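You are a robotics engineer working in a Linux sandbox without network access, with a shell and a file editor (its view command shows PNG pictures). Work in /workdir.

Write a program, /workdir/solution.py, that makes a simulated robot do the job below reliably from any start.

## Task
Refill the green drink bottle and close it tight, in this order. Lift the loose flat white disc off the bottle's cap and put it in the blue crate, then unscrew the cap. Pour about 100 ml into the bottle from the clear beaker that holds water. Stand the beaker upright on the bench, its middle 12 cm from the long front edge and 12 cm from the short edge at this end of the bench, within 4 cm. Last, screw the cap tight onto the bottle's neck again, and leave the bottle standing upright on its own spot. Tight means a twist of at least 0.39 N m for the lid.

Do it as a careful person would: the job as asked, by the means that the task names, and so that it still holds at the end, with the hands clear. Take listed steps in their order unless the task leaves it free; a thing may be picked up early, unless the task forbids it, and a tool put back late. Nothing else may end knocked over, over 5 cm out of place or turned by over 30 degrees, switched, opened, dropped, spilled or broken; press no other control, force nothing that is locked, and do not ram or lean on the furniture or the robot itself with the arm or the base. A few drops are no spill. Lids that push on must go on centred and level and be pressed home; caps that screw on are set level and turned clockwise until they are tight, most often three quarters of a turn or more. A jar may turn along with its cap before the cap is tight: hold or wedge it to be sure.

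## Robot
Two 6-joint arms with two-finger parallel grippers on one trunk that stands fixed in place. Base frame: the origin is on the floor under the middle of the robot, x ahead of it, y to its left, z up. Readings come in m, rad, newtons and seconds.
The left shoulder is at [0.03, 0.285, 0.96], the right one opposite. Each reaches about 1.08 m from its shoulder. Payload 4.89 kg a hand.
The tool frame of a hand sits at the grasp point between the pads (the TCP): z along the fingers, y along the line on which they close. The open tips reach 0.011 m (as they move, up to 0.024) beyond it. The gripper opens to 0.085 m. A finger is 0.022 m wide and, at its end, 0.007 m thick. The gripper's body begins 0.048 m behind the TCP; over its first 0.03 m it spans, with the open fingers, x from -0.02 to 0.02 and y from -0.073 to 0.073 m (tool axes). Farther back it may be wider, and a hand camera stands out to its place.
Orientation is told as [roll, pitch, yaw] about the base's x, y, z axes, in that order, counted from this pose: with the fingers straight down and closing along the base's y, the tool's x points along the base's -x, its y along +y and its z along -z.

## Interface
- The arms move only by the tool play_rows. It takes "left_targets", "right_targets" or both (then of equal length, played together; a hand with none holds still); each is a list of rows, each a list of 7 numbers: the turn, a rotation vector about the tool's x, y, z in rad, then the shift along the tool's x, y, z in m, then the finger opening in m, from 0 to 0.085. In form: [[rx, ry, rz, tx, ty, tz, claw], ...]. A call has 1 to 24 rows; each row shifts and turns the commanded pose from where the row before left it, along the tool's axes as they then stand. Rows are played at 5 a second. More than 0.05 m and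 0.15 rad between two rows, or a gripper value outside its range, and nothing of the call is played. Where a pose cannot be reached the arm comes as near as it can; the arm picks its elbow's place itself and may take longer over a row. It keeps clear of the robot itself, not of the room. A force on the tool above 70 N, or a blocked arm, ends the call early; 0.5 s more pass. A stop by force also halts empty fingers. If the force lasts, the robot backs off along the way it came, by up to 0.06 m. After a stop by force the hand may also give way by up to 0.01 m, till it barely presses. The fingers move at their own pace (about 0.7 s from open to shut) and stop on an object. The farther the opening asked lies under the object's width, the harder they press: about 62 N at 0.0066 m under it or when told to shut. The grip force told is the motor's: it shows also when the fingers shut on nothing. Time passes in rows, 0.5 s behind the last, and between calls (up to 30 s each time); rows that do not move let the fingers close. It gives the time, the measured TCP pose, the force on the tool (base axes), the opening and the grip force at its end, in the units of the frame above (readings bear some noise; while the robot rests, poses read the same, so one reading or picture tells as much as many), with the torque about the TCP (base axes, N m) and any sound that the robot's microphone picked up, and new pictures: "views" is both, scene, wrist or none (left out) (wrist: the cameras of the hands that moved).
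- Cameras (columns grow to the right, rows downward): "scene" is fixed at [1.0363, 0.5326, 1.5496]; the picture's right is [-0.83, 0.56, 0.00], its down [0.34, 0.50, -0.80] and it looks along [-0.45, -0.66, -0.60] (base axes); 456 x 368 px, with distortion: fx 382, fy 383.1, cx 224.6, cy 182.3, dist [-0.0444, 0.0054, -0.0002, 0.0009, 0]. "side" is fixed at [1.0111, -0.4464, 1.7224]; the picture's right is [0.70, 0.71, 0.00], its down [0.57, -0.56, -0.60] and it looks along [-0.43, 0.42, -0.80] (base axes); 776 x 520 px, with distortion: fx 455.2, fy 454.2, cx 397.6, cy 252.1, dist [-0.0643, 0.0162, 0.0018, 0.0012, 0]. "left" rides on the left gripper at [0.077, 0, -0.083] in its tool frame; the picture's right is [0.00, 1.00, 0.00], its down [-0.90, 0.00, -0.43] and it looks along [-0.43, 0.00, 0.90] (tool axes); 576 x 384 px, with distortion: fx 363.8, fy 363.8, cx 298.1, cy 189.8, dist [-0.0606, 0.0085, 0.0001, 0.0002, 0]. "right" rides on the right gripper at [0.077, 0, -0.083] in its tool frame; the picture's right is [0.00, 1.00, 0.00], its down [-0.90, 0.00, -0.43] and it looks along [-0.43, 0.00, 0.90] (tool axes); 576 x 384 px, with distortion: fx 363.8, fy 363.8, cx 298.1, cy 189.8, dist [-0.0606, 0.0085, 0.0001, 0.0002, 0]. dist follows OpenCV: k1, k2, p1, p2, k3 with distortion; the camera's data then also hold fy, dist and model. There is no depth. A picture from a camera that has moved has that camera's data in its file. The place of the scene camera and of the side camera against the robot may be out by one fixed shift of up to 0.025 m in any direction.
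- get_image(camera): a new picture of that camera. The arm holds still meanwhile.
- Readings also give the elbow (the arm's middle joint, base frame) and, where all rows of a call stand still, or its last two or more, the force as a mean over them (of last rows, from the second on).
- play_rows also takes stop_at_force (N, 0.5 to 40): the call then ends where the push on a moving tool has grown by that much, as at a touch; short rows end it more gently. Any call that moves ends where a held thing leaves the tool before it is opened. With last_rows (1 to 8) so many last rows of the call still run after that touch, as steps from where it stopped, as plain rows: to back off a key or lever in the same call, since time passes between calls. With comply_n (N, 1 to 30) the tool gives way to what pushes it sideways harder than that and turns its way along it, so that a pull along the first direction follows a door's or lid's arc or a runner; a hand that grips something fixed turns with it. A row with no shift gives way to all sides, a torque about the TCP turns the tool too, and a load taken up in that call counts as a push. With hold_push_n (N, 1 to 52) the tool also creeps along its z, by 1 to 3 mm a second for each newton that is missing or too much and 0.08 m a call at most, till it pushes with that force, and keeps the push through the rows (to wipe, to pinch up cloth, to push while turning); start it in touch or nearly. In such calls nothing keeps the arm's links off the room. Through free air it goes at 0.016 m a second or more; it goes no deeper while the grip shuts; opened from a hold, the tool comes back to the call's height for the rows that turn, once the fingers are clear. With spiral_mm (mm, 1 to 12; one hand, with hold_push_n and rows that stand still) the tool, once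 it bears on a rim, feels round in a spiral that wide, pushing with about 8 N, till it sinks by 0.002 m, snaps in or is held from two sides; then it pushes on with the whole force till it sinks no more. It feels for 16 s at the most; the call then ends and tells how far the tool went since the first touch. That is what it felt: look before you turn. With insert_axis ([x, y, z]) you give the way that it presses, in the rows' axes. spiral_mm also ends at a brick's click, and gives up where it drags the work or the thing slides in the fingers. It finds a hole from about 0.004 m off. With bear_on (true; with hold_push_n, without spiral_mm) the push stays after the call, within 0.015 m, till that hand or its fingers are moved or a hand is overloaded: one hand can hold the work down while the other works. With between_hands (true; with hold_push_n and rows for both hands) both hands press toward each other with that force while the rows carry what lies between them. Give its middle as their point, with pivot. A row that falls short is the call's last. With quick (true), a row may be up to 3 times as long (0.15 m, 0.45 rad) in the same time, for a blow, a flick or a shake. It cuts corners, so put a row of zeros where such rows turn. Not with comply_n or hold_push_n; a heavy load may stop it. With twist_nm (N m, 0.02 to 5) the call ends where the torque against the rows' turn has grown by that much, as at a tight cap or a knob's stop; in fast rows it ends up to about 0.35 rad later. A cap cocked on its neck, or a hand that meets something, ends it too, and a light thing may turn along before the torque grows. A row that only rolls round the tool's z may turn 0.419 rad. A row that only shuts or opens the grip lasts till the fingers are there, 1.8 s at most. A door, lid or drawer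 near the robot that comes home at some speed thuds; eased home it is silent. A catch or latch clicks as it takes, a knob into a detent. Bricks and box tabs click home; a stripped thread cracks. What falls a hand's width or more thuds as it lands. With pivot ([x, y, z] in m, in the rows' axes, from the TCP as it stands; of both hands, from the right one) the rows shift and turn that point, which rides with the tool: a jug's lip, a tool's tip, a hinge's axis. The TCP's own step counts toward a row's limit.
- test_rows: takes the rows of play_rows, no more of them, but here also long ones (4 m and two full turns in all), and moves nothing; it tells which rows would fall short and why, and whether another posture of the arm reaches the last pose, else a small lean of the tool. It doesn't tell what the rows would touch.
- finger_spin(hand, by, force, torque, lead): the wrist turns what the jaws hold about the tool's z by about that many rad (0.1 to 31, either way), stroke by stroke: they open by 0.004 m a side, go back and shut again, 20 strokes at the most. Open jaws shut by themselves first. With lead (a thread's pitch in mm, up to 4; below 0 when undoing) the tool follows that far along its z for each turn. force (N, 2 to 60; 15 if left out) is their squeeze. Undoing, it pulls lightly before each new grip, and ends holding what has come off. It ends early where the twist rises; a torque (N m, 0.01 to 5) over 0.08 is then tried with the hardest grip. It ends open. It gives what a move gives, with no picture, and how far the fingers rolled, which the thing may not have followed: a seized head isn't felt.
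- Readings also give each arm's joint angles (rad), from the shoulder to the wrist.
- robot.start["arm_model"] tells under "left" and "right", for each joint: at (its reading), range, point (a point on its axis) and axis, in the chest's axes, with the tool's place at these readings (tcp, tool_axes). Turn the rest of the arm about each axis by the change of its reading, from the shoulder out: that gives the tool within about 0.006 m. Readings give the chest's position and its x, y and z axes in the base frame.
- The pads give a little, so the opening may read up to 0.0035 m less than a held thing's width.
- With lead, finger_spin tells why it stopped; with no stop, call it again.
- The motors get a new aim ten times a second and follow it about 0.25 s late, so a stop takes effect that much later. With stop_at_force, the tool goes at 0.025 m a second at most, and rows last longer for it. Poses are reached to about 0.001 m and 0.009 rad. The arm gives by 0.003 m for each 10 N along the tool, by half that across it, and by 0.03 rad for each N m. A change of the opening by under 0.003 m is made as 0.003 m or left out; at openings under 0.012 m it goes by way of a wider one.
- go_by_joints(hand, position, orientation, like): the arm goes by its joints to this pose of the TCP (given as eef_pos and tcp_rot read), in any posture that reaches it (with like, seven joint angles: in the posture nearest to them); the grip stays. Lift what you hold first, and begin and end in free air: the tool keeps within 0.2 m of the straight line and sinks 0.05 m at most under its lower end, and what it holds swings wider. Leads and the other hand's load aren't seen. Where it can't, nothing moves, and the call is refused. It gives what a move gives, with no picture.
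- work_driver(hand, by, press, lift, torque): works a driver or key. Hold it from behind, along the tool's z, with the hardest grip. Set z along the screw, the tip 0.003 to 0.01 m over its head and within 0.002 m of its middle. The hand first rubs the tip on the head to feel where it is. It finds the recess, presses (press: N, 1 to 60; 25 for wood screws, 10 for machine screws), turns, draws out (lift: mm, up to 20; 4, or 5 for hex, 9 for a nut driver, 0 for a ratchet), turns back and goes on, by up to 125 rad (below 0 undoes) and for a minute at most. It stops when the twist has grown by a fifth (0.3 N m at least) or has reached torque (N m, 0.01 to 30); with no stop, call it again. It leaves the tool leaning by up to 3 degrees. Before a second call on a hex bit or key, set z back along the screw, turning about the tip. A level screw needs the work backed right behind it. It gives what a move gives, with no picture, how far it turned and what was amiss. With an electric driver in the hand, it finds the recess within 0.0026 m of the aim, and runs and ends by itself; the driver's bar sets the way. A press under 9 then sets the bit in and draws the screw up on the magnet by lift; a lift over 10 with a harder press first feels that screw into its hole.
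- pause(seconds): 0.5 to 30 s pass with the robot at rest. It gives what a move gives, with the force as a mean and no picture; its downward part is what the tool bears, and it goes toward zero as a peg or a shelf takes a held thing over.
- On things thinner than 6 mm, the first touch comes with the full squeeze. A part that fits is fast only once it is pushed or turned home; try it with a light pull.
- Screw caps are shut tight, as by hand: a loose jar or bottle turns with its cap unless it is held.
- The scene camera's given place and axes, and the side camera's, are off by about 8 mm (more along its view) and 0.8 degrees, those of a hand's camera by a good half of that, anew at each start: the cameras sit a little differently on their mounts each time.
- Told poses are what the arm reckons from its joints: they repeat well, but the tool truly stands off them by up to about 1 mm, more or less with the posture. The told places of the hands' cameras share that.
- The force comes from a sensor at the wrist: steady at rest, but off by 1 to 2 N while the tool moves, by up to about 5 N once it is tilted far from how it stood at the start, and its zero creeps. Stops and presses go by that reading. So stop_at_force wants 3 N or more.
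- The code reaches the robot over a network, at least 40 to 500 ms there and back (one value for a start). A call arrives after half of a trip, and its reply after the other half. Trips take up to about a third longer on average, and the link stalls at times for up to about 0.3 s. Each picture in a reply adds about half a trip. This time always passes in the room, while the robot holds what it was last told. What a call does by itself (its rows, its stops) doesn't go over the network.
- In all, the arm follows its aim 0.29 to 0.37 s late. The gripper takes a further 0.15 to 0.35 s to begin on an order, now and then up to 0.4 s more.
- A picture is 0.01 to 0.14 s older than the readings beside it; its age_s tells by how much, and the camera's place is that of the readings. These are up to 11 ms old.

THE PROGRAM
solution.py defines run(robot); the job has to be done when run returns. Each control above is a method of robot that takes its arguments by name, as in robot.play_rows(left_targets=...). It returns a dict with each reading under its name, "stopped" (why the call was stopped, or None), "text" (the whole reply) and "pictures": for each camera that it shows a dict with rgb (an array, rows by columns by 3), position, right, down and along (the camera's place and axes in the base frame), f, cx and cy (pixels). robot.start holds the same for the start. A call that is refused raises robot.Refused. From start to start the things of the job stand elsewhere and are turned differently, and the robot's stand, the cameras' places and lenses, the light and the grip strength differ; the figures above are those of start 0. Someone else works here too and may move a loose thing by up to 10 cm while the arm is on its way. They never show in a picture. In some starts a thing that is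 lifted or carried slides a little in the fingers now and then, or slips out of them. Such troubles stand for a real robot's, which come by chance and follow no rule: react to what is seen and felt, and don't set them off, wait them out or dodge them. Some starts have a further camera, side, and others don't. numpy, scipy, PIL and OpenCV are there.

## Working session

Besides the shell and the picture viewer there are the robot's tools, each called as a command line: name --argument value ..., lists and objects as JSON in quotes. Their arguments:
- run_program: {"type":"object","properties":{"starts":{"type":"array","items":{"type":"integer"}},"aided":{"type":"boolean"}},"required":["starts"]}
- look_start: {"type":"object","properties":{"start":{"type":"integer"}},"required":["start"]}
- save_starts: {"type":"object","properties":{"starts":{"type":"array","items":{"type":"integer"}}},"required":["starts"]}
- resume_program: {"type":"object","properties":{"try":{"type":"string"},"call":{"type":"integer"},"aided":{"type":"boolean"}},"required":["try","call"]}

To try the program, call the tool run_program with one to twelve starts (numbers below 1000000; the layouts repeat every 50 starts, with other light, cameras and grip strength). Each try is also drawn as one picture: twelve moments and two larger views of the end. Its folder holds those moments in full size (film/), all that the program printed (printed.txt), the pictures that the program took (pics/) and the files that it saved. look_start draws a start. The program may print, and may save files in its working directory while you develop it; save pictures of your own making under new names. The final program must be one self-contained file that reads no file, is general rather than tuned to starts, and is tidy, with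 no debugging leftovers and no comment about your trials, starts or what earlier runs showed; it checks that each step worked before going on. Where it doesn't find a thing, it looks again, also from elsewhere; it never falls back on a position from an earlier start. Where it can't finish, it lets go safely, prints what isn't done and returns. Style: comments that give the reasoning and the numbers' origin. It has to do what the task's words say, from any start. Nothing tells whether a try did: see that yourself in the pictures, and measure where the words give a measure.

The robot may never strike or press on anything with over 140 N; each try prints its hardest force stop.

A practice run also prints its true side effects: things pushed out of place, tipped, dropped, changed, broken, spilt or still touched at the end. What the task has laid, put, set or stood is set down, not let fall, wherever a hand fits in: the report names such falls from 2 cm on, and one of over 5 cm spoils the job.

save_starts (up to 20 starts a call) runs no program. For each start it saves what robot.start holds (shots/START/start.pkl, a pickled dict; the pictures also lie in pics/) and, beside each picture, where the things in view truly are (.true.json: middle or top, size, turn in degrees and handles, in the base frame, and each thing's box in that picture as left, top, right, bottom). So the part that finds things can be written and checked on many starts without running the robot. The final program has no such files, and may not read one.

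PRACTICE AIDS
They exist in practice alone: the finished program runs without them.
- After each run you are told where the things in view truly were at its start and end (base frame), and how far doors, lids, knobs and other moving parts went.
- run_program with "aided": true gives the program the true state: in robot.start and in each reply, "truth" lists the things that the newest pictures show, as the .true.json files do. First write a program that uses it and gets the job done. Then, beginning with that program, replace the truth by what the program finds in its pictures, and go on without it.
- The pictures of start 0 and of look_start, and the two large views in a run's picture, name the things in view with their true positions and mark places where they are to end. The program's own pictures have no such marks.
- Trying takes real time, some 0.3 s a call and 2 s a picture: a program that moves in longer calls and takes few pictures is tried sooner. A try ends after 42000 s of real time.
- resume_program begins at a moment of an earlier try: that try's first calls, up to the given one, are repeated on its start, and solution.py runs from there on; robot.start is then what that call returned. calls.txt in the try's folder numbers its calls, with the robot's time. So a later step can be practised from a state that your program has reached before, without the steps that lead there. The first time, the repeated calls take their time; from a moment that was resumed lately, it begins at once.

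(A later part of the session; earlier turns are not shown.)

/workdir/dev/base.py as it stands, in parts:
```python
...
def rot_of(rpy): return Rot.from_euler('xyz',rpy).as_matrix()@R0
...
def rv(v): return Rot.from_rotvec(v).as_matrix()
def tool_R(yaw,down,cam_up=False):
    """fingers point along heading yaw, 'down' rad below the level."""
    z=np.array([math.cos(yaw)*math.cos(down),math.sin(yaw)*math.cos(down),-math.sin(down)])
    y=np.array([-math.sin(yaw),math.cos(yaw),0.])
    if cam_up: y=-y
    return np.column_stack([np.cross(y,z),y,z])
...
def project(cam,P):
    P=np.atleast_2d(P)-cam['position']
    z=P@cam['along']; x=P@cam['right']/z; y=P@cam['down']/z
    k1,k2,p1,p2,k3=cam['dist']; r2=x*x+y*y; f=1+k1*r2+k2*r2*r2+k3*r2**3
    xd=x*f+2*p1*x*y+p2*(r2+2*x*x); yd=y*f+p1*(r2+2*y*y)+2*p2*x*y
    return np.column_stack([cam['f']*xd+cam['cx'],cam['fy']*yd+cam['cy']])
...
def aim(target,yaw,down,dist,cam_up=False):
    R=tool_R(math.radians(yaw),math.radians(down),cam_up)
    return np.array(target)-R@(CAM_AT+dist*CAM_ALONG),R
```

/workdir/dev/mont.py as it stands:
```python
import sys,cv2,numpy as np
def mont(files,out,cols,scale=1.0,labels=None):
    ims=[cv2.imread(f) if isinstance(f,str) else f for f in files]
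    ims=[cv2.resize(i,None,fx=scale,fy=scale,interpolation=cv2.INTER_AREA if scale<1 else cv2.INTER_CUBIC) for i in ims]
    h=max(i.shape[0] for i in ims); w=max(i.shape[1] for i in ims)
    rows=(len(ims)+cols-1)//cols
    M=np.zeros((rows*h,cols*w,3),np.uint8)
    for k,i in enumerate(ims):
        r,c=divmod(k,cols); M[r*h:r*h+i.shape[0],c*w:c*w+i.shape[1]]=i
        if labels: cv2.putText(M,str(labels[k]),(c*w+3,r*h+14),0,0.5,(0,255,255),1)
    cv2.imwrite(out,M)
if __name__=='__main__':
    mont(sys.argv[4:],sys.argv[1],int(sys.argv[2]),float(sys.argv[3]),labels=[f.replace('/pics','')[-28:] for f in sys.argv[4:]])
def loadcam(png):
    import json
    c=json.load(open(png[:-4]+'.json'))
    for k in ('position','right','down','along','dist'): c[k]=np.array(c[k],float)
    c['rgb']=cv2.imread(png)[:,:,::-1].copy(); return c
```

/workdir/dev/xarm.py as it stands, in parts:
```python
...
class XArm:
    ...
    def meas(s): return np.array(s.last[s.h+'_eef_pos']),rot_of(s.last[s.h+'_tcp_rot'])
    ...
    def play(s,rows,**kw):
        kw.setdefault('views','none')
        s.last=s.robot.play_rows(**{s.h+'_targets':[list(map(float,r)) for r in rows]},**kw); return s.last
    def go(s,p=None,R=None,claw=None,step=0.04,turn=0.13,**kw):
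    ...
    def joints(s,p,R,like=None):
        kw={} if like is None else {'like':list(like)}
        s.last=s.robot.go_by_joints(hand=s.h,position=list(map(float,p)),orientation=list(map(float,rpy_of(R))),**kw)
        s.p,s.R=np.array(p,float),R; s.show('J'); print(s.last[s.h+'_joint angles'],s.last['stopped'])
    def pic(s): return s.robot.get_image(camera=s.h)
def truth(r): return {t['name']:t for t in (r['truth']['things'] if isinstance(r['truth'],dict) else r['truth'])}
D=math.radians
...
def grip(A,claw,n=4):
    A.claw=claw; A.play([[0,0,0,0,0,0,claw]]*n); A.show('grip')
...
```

View /tmp/m.png

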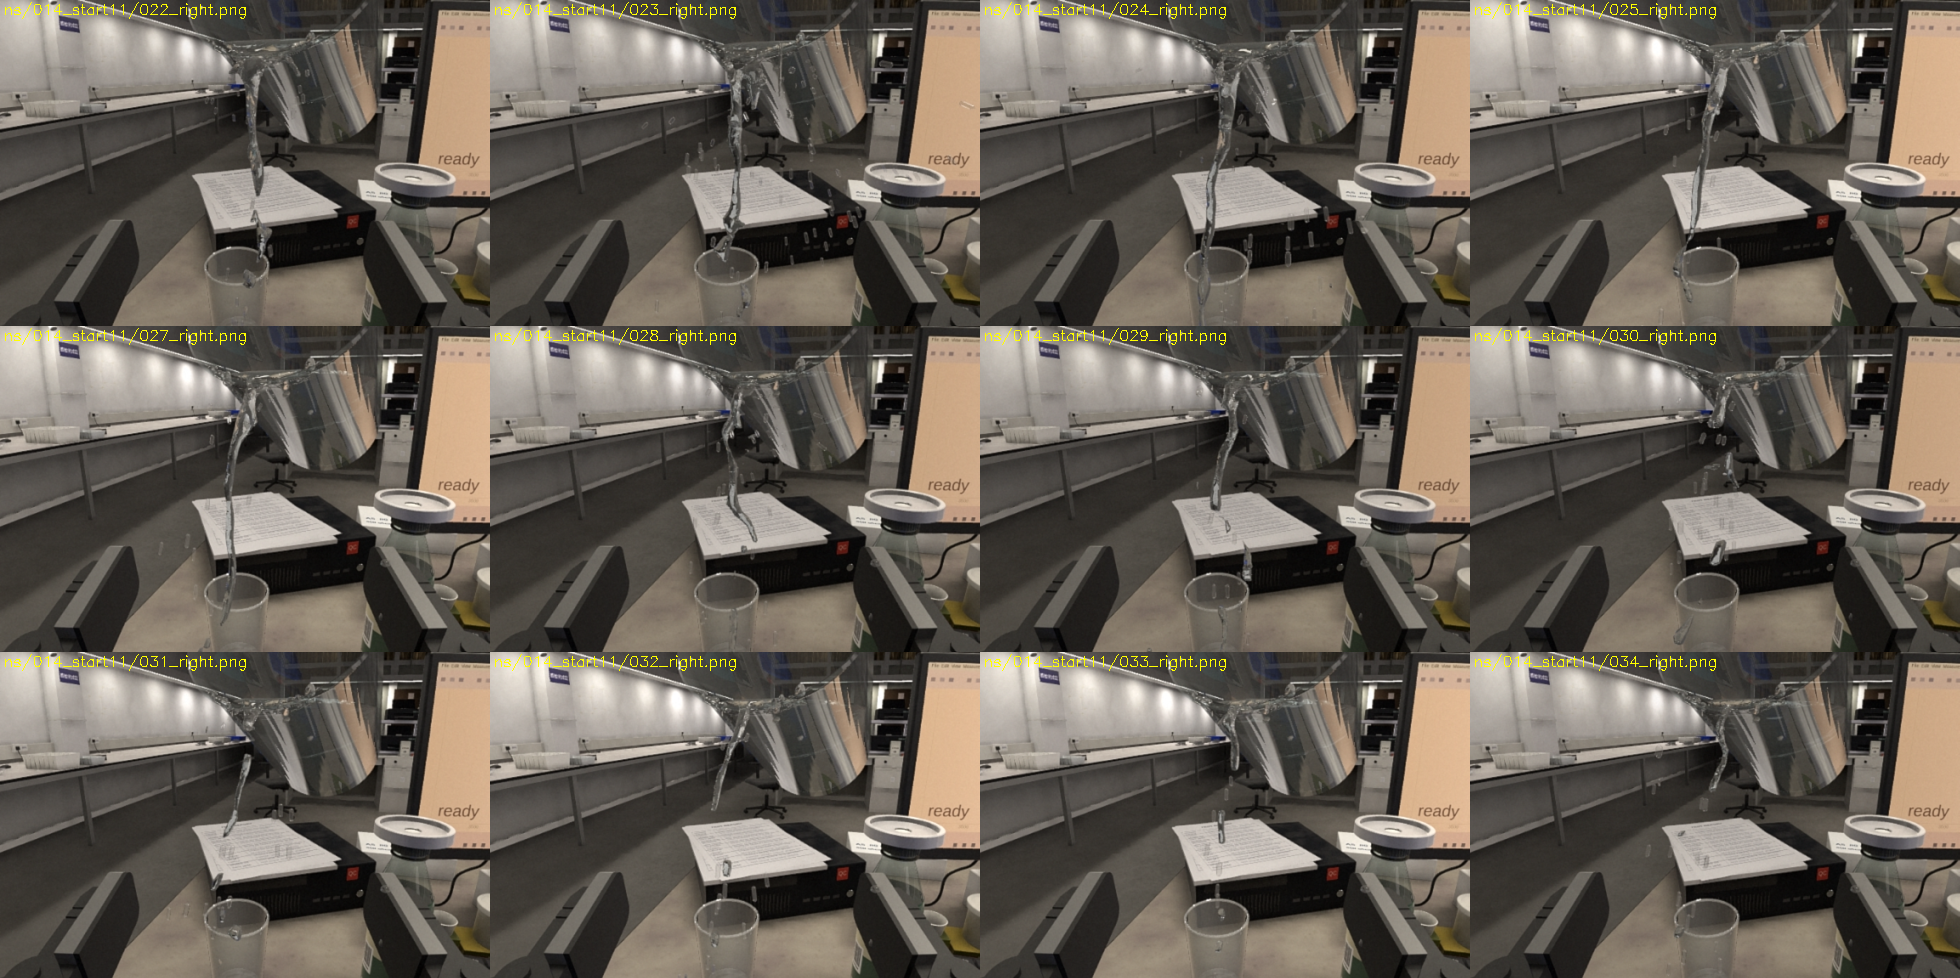

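```bash
cd /workdir; cat > dev/obs.py <<'E'
import os,time
def bk(r,L,tag):
    for t in (r['truth']['things'] if isinstance(r['truth'],dict) else r['truth']):
        if t['name']=='beaker':
            p,R=L.meas(); c=R.T@(np.array(t['centre'])-p); print(tag,r.get('clock'),'inhand',np.round(c*1000,1),'tilt',t['tilt'],'gap',L.last['left_finger_gap'],L.last['left_grasp_force']); return c,t
def run(robot):
    L=XArm(robot,'left'); A=XArm(robot,'right'); L.show=A.show=lambda *a:None
    R=tool_R(D(35),D(15),True)
    A.joints([0.65,-0.25,1.15],R,[0.1,0.4,0,1.8,0.6,-1.2,0])
    b=np.array(truth(robot.start)['beaker']['centre']); b[2]=0.902
    ua=-50
    u=np.array([math.cos(D(ua)),math.sin(D(ua)),0]); ax=np.cross(u,Z)
    for dn,ds in ((115,0.2),(80,0.2),(60,0.22)):
        L.go(*aim(b-0.03*Z,ua+90,dn,ds)); r=L.pic(); b[:2]=truth(r)['beaker']['centre'][:2]
    R=rv(-ax*D(6))@tool_R(D(ua+90),D(90)); g=b+0.0412*u-0.006*Z
    L.go(g+0.1*Z,R,claw=0.04); r=L.pic(); b[:2]=truth(r)['beaker']['centre'][:2]; g=b+0.0412*u-0.006*Z
    L.go(g+0.04*Z); L.go(g,step=0.008); grip(L,0.012); grip(L,0); c0,_=bk(L.pic(),L,'gripped')
    bk(L.go(g+0.02*Z,step=0.005,views='wrist'),L,'lift')
    bk(L.go(g+0.1*Z,step=0.015,views='wrist'),L,'lift')
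    bk(L.go(g+0.3*Z,step=0.015,views='wrist'),L,'lift')
    lip_t=R.T@(b-0.0465*u-g-0.001*Z)
    M=np.array([0.66,0.07,1.08])
    def pose(th):
        Rt=rv(ax*D(th))@R
        return M-Rt@lip_t,Rt
    bk(L.go(*pose(0),step=0.015,turn=0.05,views='wrist'),L,'carried')
    bk(L.go(*pose(30),step=0.015,turn=0.05,views='wrist'),L,'t30')
    Ro=tool_R(D(40),D(-22),True); h=np.array([Ro[0,2],Ro[1,2],0]); h/=np.linalg.norm(h)
    p=M-0.11*h-0.004*Z-Ro@[0.077,0,-0.083]
    A.go(p-[0.02,0.1,0],Ro); A.go(p,step=0.02); print('right err',A.meas()[0]-p)
    bk(L.go(*pose(44),step=0.005,turn=0.03,views='wrist'),L,'t44'); A.pic()
    print('left err',L.meas()[0]-L.p)
    rows=[]
    for th in [47,51,56,59.5,61]:
        p,Rt=pose(th); rows.append(np.r_[Rot.from_matrix(L.R.T@Rt).as_rotvec(),L.R.T@(p-L.p),0]); L.p,L.R=p,Rt
    r=L.play(rows); print('poured',time.ctime(),r['clock'])
    for i in range(12): A.pic()
    r=robot.pause(seconds=0.5); print(time.ctime(),r['clock']); bk(L.pic(),L,'end')
E
cat dev/base.py dev/xarm.py dev/obs.py > solution.py
```

```text
(no output)
```

run_program --starts '[11,61,111,161,211,261]' --aided true

```text
start 11: the program ran to its end; ended at 45 s after 38 calls; force stops 0; side effects: water jug tipped; spilled 120 ml or g; water jug is still touched; something was spilt; picture: runs/016_start11/film.png
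truly, at the start (base frame, m): plastic lid middle [0.91, -0.065, 1.014], turned -90.0 degrees; sample crate middle [0.671, -0.171, 0.83], turned -99.0 degrees; drink bottle middle [0.91, -0.065, 0.892], turned -35.0 degrees; beaker middle [0.659, 0.269, 0.841], turned -147.0 degrees; lab bench middle [0.977, -1.565, 0.39], turned -90.0 degrees
truly, at the end (base frame, m): plastic lid middle [0.91, -0.065, 1.014], turned -90.0 degrees; sample crate middle [0.671, -0.171, 0.83], turned -99.0 degrees; drink bottle middle [0.91, -0.065, 0.892], turned -35.0 degrees; beaker middle [0.723, 0.025, 1.094], turned -129.0 degrees; lab bench middle [0.977, -1.565, 0.39], turned -90.0 degrees; sample bag middle [0.755, -0.117, 0.845], turned -9.0 degrees; sample bag middle [0.759, -0.132, 0.848], turned -9.0 degrees; drinking glass middle [0.889, 0.121, 0.838], turned -90.0 degrees; sample bag middle [0.762, -0.155, 0.841], turned -9.0 degrees; sample bag middle [0.748, -0.166, 0.845], turned -9.0 degrees; sample bag middle [0.75, -0.191, 0.837], turned -9.0 degrees; sample bag middle [0.754, -0.203, 0.842], turned -9.0 degrees; sample bag middle [0.739, -0.224, 0.836], turned -9.0 degrees
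[-0.253, 0.072, 0.0, 1.703, -0.18, -0.742, -0.291] None
gripped None inhand [ 0.7 34.5 59.7] tilt 0 gap 0.0072 52.8
lift 21.0 inhand [ 0.7 34.9 60.2] tilt 0 gap 0.0072 52.7
lift 22.9 inhand [ 0.3 33.1 65.7] tilt 2 gap 0.0068 52.7
lift 26.5 inhand [ 0.4 33.2 65. ] tilt 2 gap 0.0068 52.9
carried 30.9 inhand [ 0.1 33.  65.4] tilt 2 gap 0.0068 52.6
t30 34.3 inhand [ 0.8 33.6 65.4] tilt 32 gap 0.0068 52.6
right err [-0.0022 -0.005  -0.0057]
t44 40.9 inhand [-20.1  33.3  58.7] tilt 50 gap 0.0076 52.5
left err [0.0001 0.0014 0.0023]
poured Thu Dec 31 01:56:51 2026 42.8
Thu Dec 31 01:59:00 2026 45.3
end None inhand [-19.6  34.1  59. ] tilt 65 gap 0.0076 52.5

start 61: the program ran to its end; ended at 59 s after 38 calls; force stops 0; side effects: water jug tipped; spilled 72 ml or g; water jug is still touched; something was spilt; picture: runs/016_start61/film.png
truly, at the start (base frame, m): plastic lid middle [0.91, -0.064, 1.014], turned -90.0 degrees; sample crate middle [0.671, -0.171, 0.83], turned -99.0 degrees; drink bottle middle [0.91, -0.064, 0.892], turned -35.0 degrees; beaker middle [0.659, 0.269, 0.841], turned -147.0 degrees; lab bench middle [0.977, -1.565, 0.39], turned -90.0 degrees
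truly, at the end (base frame, m): plastic lid middle [0.91, -0.064, 1.014], turned -90.0 degrees; sample crate middle [0.671, -0.171, 0.83], turned -99.0 degrees; drink bottle middle [0.91, -0.064, 0.892], turned -35.0 degrees; beaker middle [0.718, 0.028, 1.096], turned -131.0 degrees; lab bench middle [0.977, -1.565, 0.39], turned -90.0 degrees; sample bag middle [0.755, -0.117, 0.845], turned -9.0 degrees; sample bag middle [0.759, -0.132, 0.848], turned -9.0 degrees; drinking glass middle [0.889, 0.121, 0.838], turned -90.0 degrees; sample bag middle [0.762, -0.155, 0.841], turned -9.0 degrees; sample bag middle [0.748, -0.166, 0.845], turned -9.0 degrees; sample bag middle [0.75, -0.19, 0.837], turned -9.0 degrees; sample bag middle [0.754, -0.203, 0.842], turned -9.0 degrees; sample bag middle [0.739, -0.224, 0.836], turned -9.0 degrees
[-0.255, 0.073, 0.0, 1.703, -0.18, -0.74, -0.291] None
gripped None inhand [-0.5 35.6 59.7] tilt 0 gap 0.0071 53.3
lift 25.7 inhand [-0.6 34.7 60. ] tilt 0 gap 0.0071 52.7
lift 28.1 inhand [-0.4 34.7 60.6] tilt 1 gap 0.0071 53.0
lift 32.0 inhand [ 0.5 35.  60.4] tilt 1 gap 0.0071 52.7
carried 36.8 inhand [-0.4 34.7 60.1] tilt 1 gap 0.0071 52.8
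t30 40.2 inhand [ 0.1 34.9 60. ] tilt 30 gap 0.0071 52.9
right err [-0.0016 -0.0075 -0.0044]
t44 48.0 inhand [-18.7  35.3  53.4] tilt 48 gap 0.0075 52.3
left err [-0.0007  0.0006  0.0014]
poured Thu Dec 31 01:56:11 2026 50.7
Thu Dec 31 02:00:50 2026 58.2
end None inhand [-18.4  34.8  53.4] tilt 63 gap 0.0075 52.8

start 111: the program ran to its end; ended at 45 s after 38 calls; force stops 0; side effects: water jug tipped; spilled 77 ml or g; water jug is still touched; something was spilt; picture: runs/016_start111/film.png
truly, at the start (base frame, m): plastic lid middle [0.91, -0.065, 1.014], turned -90.0 degrees; sample crate middle [0.671, -0.171, 0.83], turned -99.0 degrees; drink bottle middle [0.91, -0.065, 0.892], turned -35.0 degrees; beaker middle [0.659, 0.269, 0.841], turned -147.0 degrees; lab bench middle [0.977, -1.565, 0.39], turned -90.0 degrees; sample bag middle [0.748, -0.166, 0.845], turned -9.0 degrees; sample bag middle [0.739, -0.224, 0.836], turned -9.0 degrees; sample bag middle [0.754, -0.203, 0.842], turned -9.0 degrees; sample bag middle [0.75, -0.191, 0.837], turned -9.0 degrees
truly, at the end (base frame, m): plastic lid middle [0.91, -0.065, 1.014], turned -90.0 degrees; sample crate middle [0.671, -0.171, 0.83], turned -99.0 degrees; drink bottle middle [0.91, -0.065, 0.892], turned -35.0 degrees; beaker middle [0.718, 0.022, 1.094], turned -131.0 degrees; lab bench middle [0.977, -1.565, 0.39], turned -90.0 degrees; sample bag middle [0.755, -0.117, 0.845], turned -9.0 degrees; sample bag middle [0.759, -0.132, 0.848], turned -9.0 degrees; drinking glass middle [0.889, 0.121, 0.838], turned -90.0 degrees; sample bag middle [0.762, -0.155, 0.841], turned -9.0 degrees; sample bag middle [0.748, -0.166, 0.845], turned -9.0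 degrees; sample bag middle [0.75, -0.191, 0.837], turned -9.0 degrees; sample bag middle [0.754, -0.203, 0.842], turned -9.0 degrees; sample bag middle [0.739, -0.224, 0.836], turned -9.0 degrees
[-0.253, 0.072, 0.0, 1.703, -0.18, -0.745, -0.286] None
gripped None inhand [-0.6 34.1 59.9] tilt 0 gap 0.0073 69.4
lift 21.2 inhand [-0.9 33.9 60. ] tilt 1 gap 0.0073 68.5
lift 23.1 inhand [-0.7 34.1 59.9] tilt 1 gap 0.0073 68.8
lift 26.7 inhand [-0.1 34.4 60.2] tilt 1 gap 0.0067 69.1
carried 31.1 inhand [-0.1 34.  59.9] tilt 1 gap 0.0067 68.6
t30 34.0 inhand [ 0.1 33.2 61. ] tilt 31 gap 0.0067 68.7
right err [-0.0032 -0.0063 -0.0052]
t44 40.8 inhand [-14.8  33.8  57.1] tilt 47 gap 0.0073 68.8
left err [-0.0007  0.0001  0.0015]
poured Thu Dec 31 01:55:45 2026 42.7
Thu Dec 31 01:57:35 2026 44.8
end None inhand [-14.5  34.2  58.1] tilt 62 gap 0.0073 68.4

start 161: the program ran to its end; ended at 60 s after 38 calls; force stops 0; side effects: water jug tipped; spilled 97 ml or g; water jug is still touched; something was spilt; picture: runs/016_start161/film.png
truly, at the start (base frame, m): plastic lid middle [0.91, -0.065, 1.014], turned -90.0 degrees; sample crate middle [0.671, -0.171, 0.83], turned -99.0 degrees; drink bottle middle [0.91, -0.065, 0.892], turned -35.0 degrees; beaker middle [0.659, 0.269, 0.841], turned -147.0 degrees; lab bench middle [0.977, -1.565, 0.39], turned -90.0 degrees
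truly, at the end (base frame, m): plastic lid middle [0.91, -0.065, 1.014], turned -90.0 degrees; sample crate middle [0.671, -0.171, 0.83], turned -99.0 degrees; drink bottle middle [0.91, -0.065, 0.892], turned -35.0 degrees; beaker middle [0.718, 0.027, 1.095], turned -131.0 degrees; lab bench middle [0.977, -1.565, 0.39], turned -90.0 degrees; sample bag middle [0.755, -0.117, 0.845], turned -9.0 degrees; sample bag middle [0.759, -0.132, 0.848], turned -9.0 degrees; drinking glass middle [0.889, 0.121, 0.838], turned -90.0 degrees; sample bag middle [0.762, -0.155, 0.841], turned -9.0 degrees; sample bag middle [0.748, -0.166, 0.845], turned -9.0 degrees; sample bag middle [0.75, -0.191, 0.837], turned -9.0 degrees; sample bag middle [0.754, -0.203, 0.842], turned -9.0 degrees; sample bag middle [0.739, -0.224, 0.836], turned -9.0 degrees
[-0.255, 0.073, 0.0, 1.7, -0.188, -0.742, -0.297] None
gripped None inhand [-1.2 35.1 59.6] tilt 0 gap 0.0071 52.5
lift 26.2 inhand [-0.  34.8 59.5] tilt 0 gap 0.0071 52.7
lift 28.6 inhand [-0.4 34.7 59.8] tilt 1 gap 0.0071 52.7
lift 32.6 inhand [-0.6 34.6 59.6] tilt 1 gap 0.0071 52.7
carried 37.5 inhand [-0.4 35.2 59.6] tilt 1 gap 0.0071 52.6
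t30 40.9 inhand [-0.4 34.3 59.7] tilt 30 gap 0.0071 52.5
right err [-0.0031 -0.0052 -0.005 ]
t44 48.7 inhand [-17.8  35.   54.8] tilt 48 gap 0.0076 53.0
left err [0.0001 0.0009 0.0012]
poured Thu Dec 31 01:55:59 2026 51.4
Thu Dec 31 02:00:56 2026 59.6
end None inhand [-17.6  35.3  54.6] tilt 63 gap 0.0076 52.7

start 211: the program ran to its end; ended at 44 s after 38 calls; force stops 0; side effects: water jug tipped; spilled 60 ml or g; water jug is still touched; something was spilt; picture: runs/016_start211/film.png
truly, at the start (base frame, m): plastic lid middle [0.91, -0.065, 1.014], turned -90.0 degrees; sample crate middle [0.671, -0.171, 0.83], turned -99.0 degrees; drink bottle middle [0.91, -0.065, 0.892], turned -35.0 degrees; beaker middle [0.659, 0.269, 0.841], turned -147.0 degrees; lab bench middle [0.977, -1.565, 0.39], turned -90.0 degrees
truly, at the end (base frame, m): plastic lid middle [0.91, -0.065, 1.014], turned -90.0 degrees; sample crate middle [0.671, -0.171, 0.83], turned -99.0 degrees; drink bottle middle [0.91, -0.065, 0.892], turned -35.0 degrees; beaker middle [0.716, 0.028, 1.095], turned -132.0 degrees; lab bench middle [0.977, -1.565, 0.39], turned -90.0 degrees; sample bag middle [0.755, -0.117, 0.845], turned -9.0 degrees; sample bag middle [0.759, -0.132, 0.848], turned -9.0 degrees; drinking glass middle [0.889, 0.121, 0.838], turned -90.0 degrees; sample bag middle [0.762, -0.155, 0.841], turned -9.0 degrees; sample bag middle [0.748, -0.166, 0.845], turned -9.0 degrees; sample bag middle [0.75, -0.191, 0.837], turned -9.0 degrees; sample bag middle [0.754, -0.203, 0.842], turned -9.0 degrees; sample bag middle [0.739, -0.224, 0.836], turned -9.0 degrees
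[-0.255, 0.075, 0.0, 1.698, -0.188, -0.74, -0.297] None
gripped None inhand [-0.3 35.3 59. ] tilt 0 gap 0.0067 55.4
lift 20.9 inhand [-0.3 35.4 58.4] tilt 0 gap 0.0067 56.1
lift 23.0 inhand [-0.2 35.5 59.4] tilt 0 gap 0.0067 55.7
lift 26.5 inhand [-0.  35.4 59.2] tilt 0 gap 0.0067 56.0
carried 30.9 inhand [-0.1 35.8 59.1] tilt 0 gap 0.0067 56.1
t30 33.9 inhand [-0.8 36.  59.2] tilt 30 gap 0.0067 55.8
right err [-0.0016 -0.0085 -0.0046]
t44 40.5 inhand [-17.6  35.9  52.7] tilt 47 gap 0.0075 55.8
left err [-0.0005  0.0012  0.0011]
poured Thu Dec 31 01:55:18 2026 42.4
Thu Dec 31 01:56:56 2026 44.4
end None inhand [-17.   36.4  52.8] tilt 63 gap 0.0075 55.5

start 261: the program ran to its end; ended at 46 s after 38 calls; force stops 0; side effects: water jug tipped; spilled 74 ml or g; water jug is still touched; something was spilt; picture: runs/016_start261/film.png
truly, at the start (base frame, m): plastic lid middle [0.91, -0.064, 1.014], turned -90.0 degrees; sample crate middle [0.671, -0.171, 0.83], turned -99.0 degrees; drink bottle middle [0.91, -0.064, 0.892], turned -35.0 degrees; beaker middle [0.659, 0.269, 0.841], turned -147.0 degrees; lab bench middle [0.977, -1.565, 0.39], turned -90.0 degrees
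truly, at the end (base frame, m): plastic lid middle [0.91, -0.064, 1.014], turned -90.0 degrees; sample crate middle [0.671, -0.171, 0.83], turned -99.0 degrees; drink bottle middle [0.91, -0.064, 0.892], turned -35.0 degrees; beaker middle [0.718, 0.026, 1.095], turned -131.0 degrees; lab bench middle [0.977, -1.565, 0.39], turned -90.0 degrees; sample bag middle [0.755, -0.117, 0.845], turned -9.0 degrees; sample bag middle [0.759, -0.132, 0.848], turned -9.0 degrees; drinking glass middle [0.889, 0.121, 0.838], turned -90.0 degrees; sample bag middle [0.762, -0.155, 0.841], turned -9.0 degrees; sample bag middle [0.748, -0.166, 0.845], turned -9.0 degrees; sample bag middle [0.75, -0.19, 0.837], turned -9.0 degrees; sample bag middle [0.754, -0.203, 0.842], turned -9.0 degrees; sample bag middle [0.739, -0.224, 0.836], turned -9.0 degrees
[-0.251, 0.072, 0.0, 1.7, -0.188, -0.747, -0.291] None
gripped None inhand [-0.5 35.6 59.2] tilt 0 gap 0.0071 53.2
lift 21.0 inhand [ 0.2 35.3 59.9] tilt 1 gap 0.0071 53.1
lift 23.1 inhand [-0.4 35.  58.9] tilt 1 gap 0.0071 52.9
lift 26.7 inhand [-0.1 35.3 59.2] tilt 1 gap 0.0068 52.1
carried 31.1 inhand [ 0.  35.3 59.6] tilt 1 gap 0.0068 53.0
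t30 34.1 inhand [-0.5 35.  59.9] tilt 30 gap 0.0068 53.1
right err [-0.0025 -0.0064 -0.0051]
t44 40.9 inhand [-16.3  35.5  54.2] tilt 47 gap 0.0075 52.5
left err [-0.0002  0.0011  0.0011]
poured Thu Dec 31 01:56:14 2026 42.9
Thu Dec 31 01:58:41 2026 46.0
end None inhand [-16.9  35.2  54.4] tilt 63 gap 0.0075 53.1
```

```bash
cd /workdir; python3 - <<'E'
import sys,glob; sys.path.insert(0,'dev')
from mont import *
L=[]
for s in (161,111,11):
    fs=sorted(glob.glob(f'runs/016_start{s}/pics/*right.png'))[1:]
    print(len(fs))
    for f in fs[:8]: L.append((255*(cv2.imread(f)[:260,170:420]/255.)**0.75).astype(np.uint8))
mont(L,'/tmp/m.png',8,1.0)
E
```

```text
13
13
13
```

View /tmp/m.png

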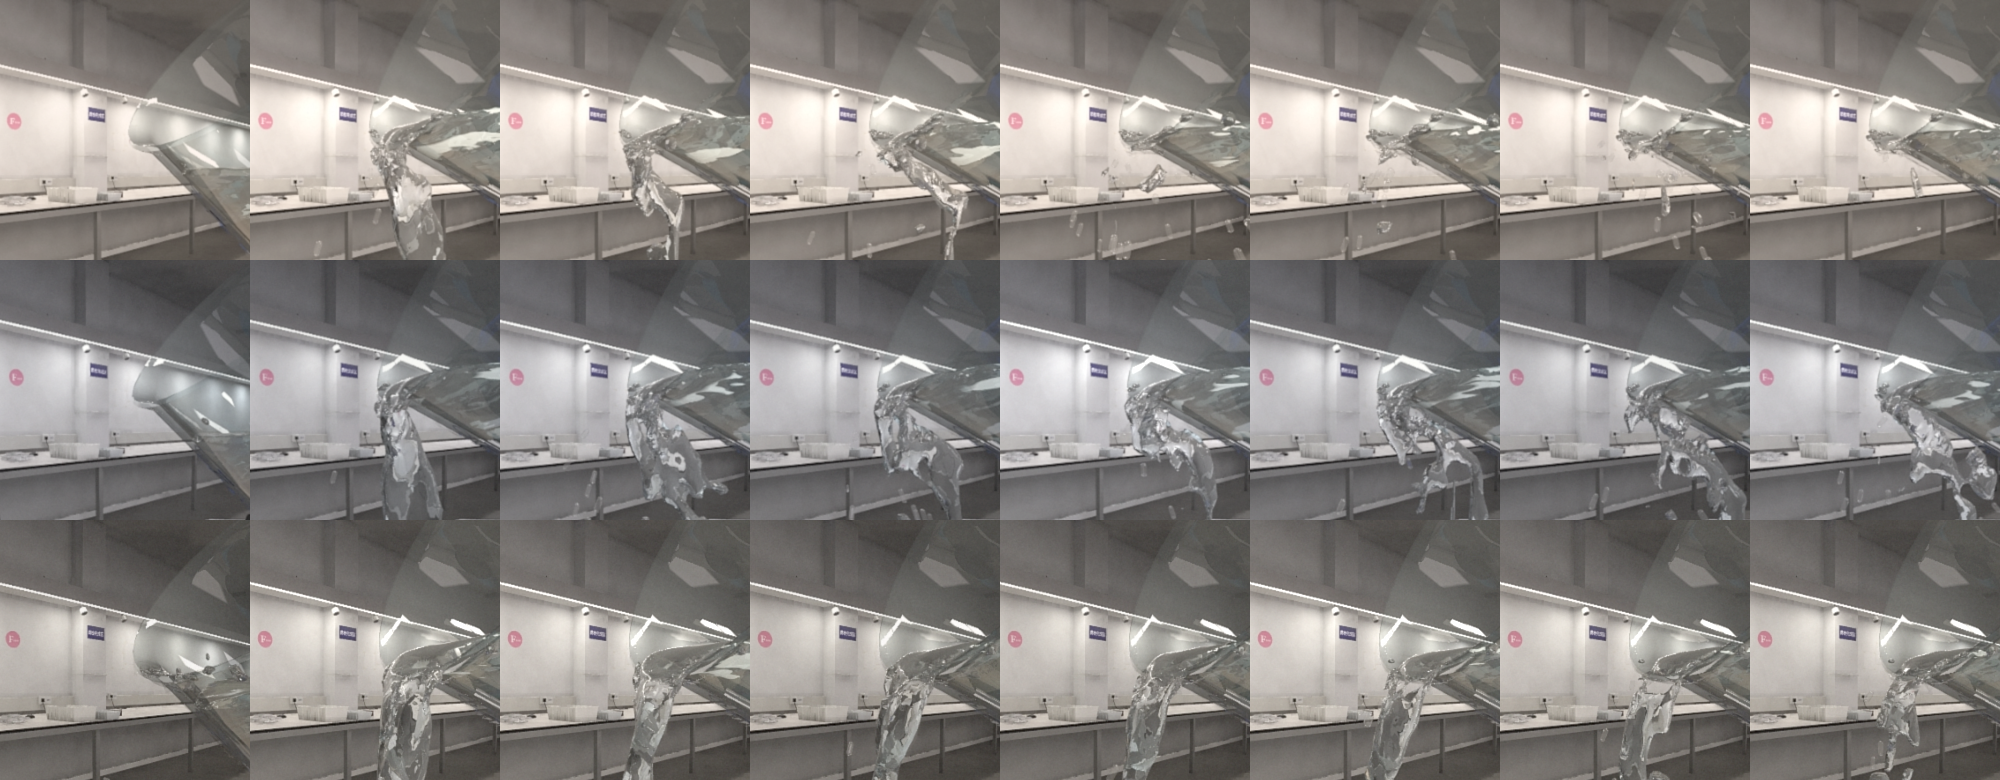

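```bash
cd /workdir; python3 - <<'E'
import sys,glob,pickle; sys.path.insert(0,'dev')
from base import *; from mont import *
L=[]
for s,h in ((11,'right'),(3,'left'),(7,'right')):
    st=pickle.load(open(f'shots/{s}/start.pkl','rb')); c=st['pictures'][h]
    if s==11: print({k:v for k,v in c.items() if k!='rgb'})
    for k in ('position','right','down','along'): c[k]=np.array(c[k])
    p=np.array(st[h+'_eef_pos']); R=rot_of(st[h+'_tcp_rot']); g=st[h+'_finger_gap']/2
    print(R.T@(c['position']-p),R.T@c['right'],R.T@c['down'],R.T@c['along'],g,c['f'],c['cx'],c['cy'])
    im=(255*(c['rgb'][:,:,::-1]/255.)**0.5).astype(np.uint8); S=4
    im=cv2.resize(im,None,fx=S,fy=S,interpolation=cv2.INTER_CUBIC)
    for sg in (-1,1):
        for x in (-.011,.011):
            for y in (g,g+.007):
                for z in (.011,-.0265):
                    uv=project(c,p+R@[x,sg*y,z])[0]; cv2.circle(im,(int((uv[0]+.5)*S),int((uv[1]+.5)*S)),3,(0,0,255),-1)
    L.append(im[230*S:])
mont(L,'/tmp/m.png',1,0.85)
E
```

```text
{'position': array([ 0.3742, -0.1455,  1.2979]), 'right': array([9.e-04, 1.e+00, 2.e-04]), 'down': array([ 9.019e-01, -9.000e-04,  4.320e-01]), 'along': array([ 4.320e-01, -2.000e-04, -9.019e-01]), 'f': 363.8, 'cx': 298.1, 'cy': 189.8, 'fy': 363.8, 'dist': array([-0.0606,  0.0085,  0.0001,  0.0002,  0.    ]), 'model': 'radial', 'age_s': 0.051}
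[ 0.0774 -0.0011 -0.0836] [-9.e-04  1.e+00 -2.e-04] [-9.019e-01 -9.000e-04 -4.320e-01] [-4.320e-01 -2.000e-04  9.019e-01] 0.0426 363.8 298.1 189.8
[ 0.0775  0.0005 -0.0836] [0.0012 1.     0.0022] [-0.9027  0.002  -0.4301] [-0.4301 -0.0015  0.9027] 0.04265 363.8 298.1 189.8
[ 0.0777     -0.0005676  -0.08379903] [ 2.00000000e-04  9.99999400e-01 -1.30000007e-03] [-9.02700000e-01 -3.60400426e-04 -4.30200140e-01] [-0.4302      0.0013054   0.90269919] 0.04255 363.8 298.1 189.8
```

View /tmp/m.png

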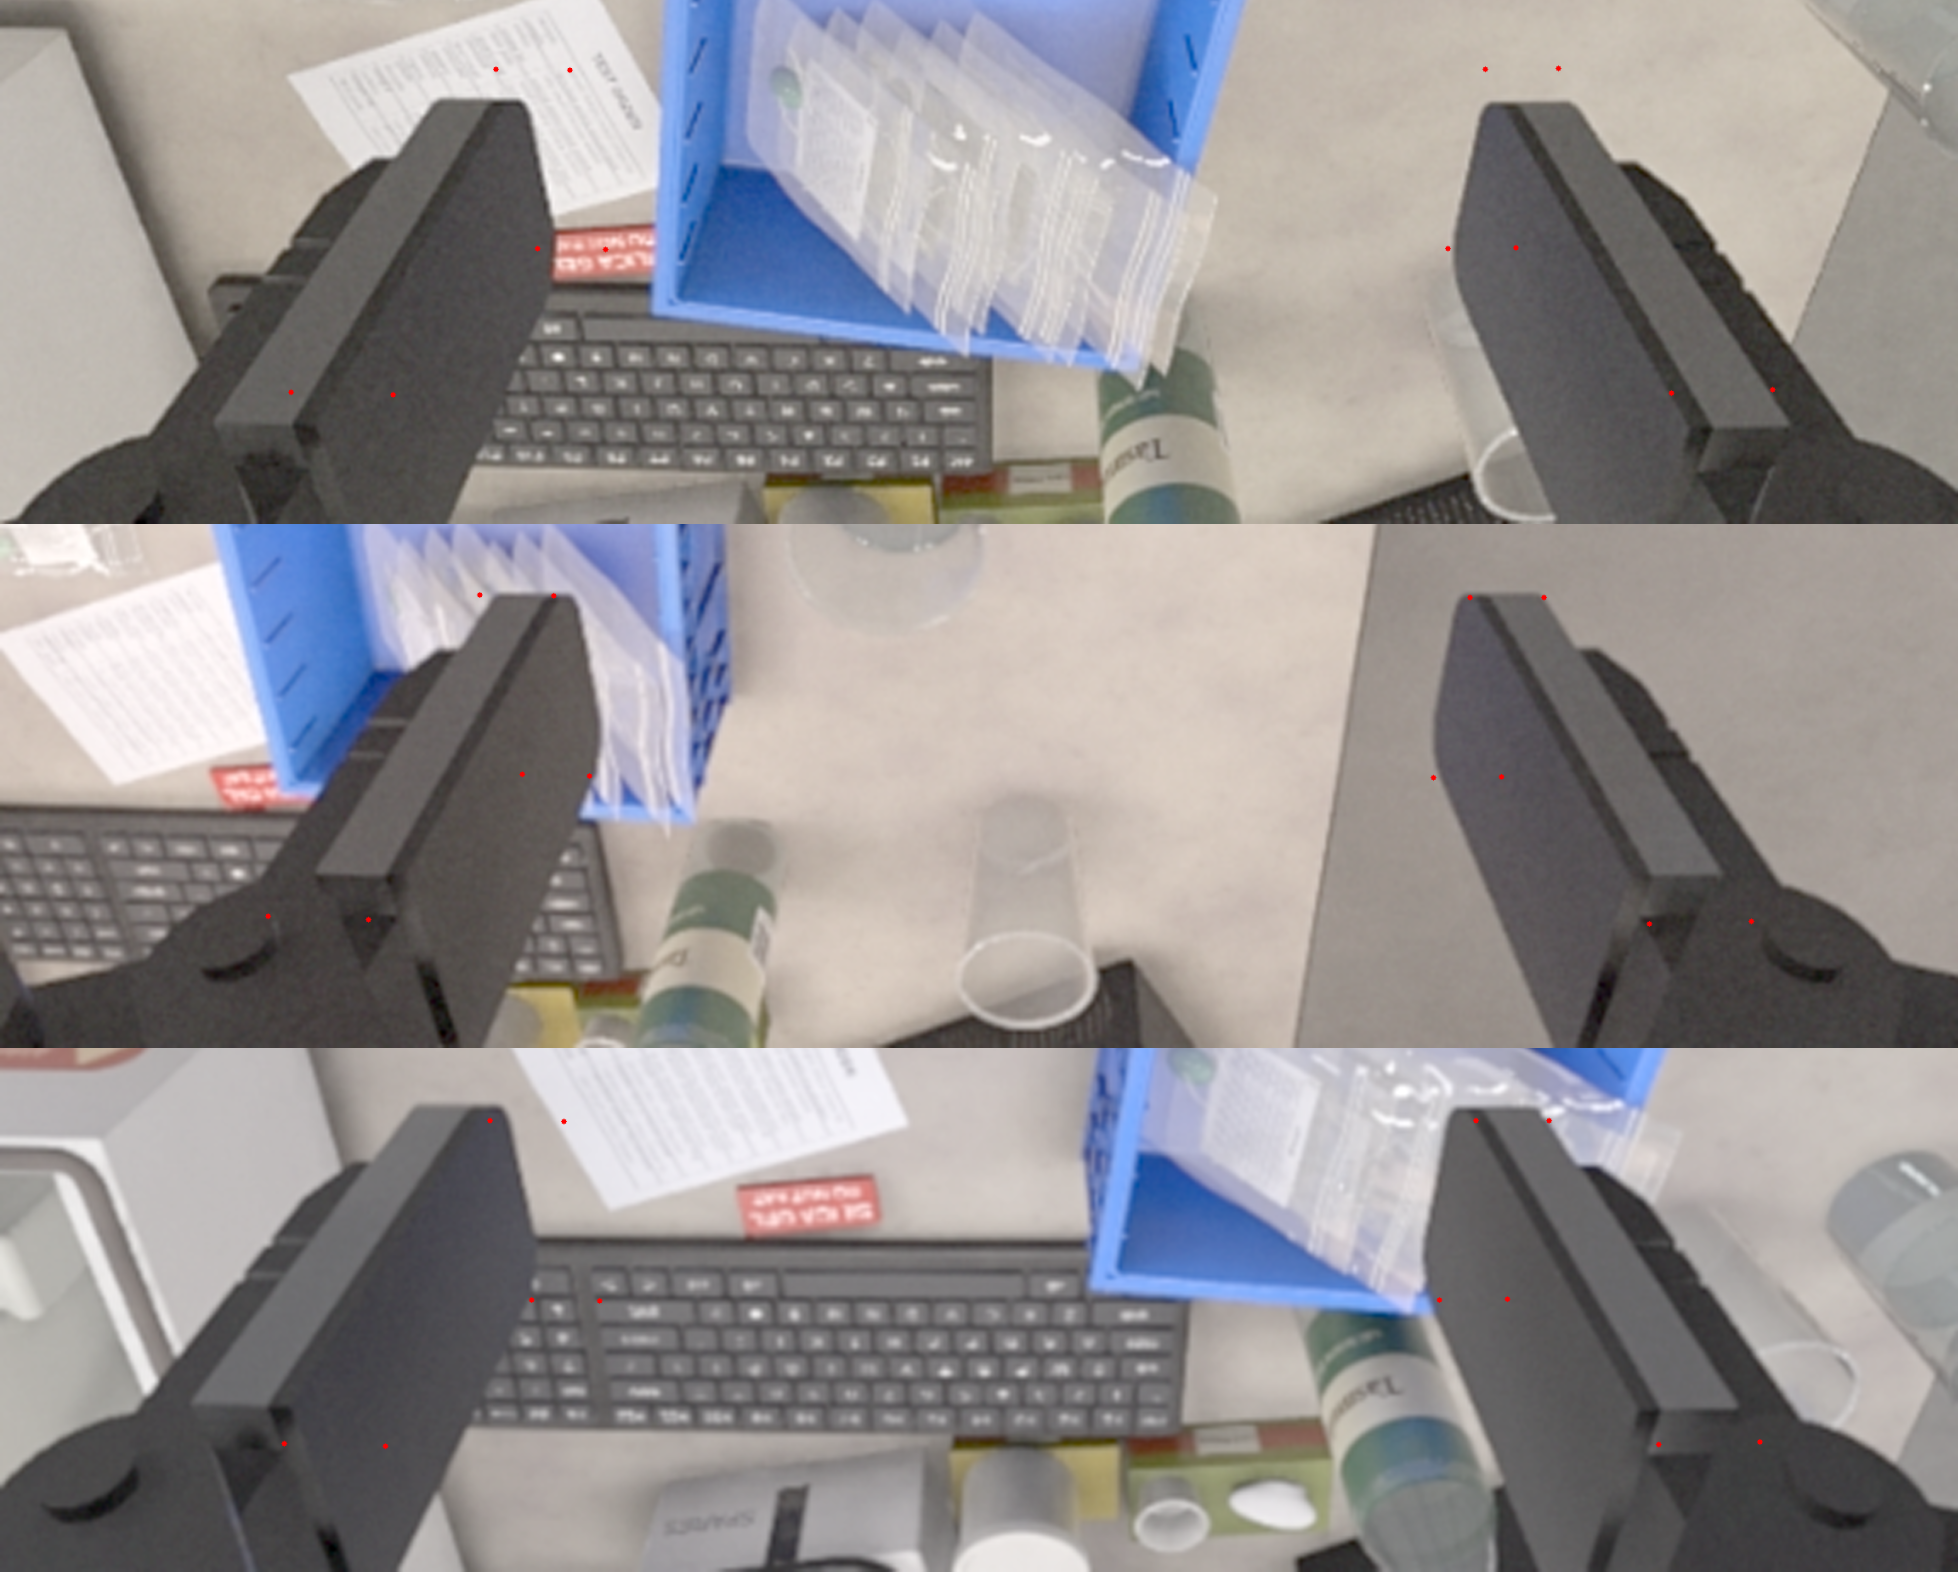

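```bash
cd /workdir; ls runs/016_start161/pics | grep left.png | tr '\n' ' '; python3 - <<'E'
import sys,glob; sys.path.insert(0,'dev')
from mont import *
fs=sorted(glob.glob(f'runs/016_start161/pics/*left.png'))[1:]
mont([fs[i] for i in (0,1,2,3,4,6,8,9,10)],'/tmp/m.png',3,1.15)
E
```

```text
000_left.png 004_left.png 006_left.png 008_left.png 011_left.png 017_left.png 019_left.png 020_left.png 021_left.png 023_left.png 024_left.png 028_left.png 047_left.png 
```

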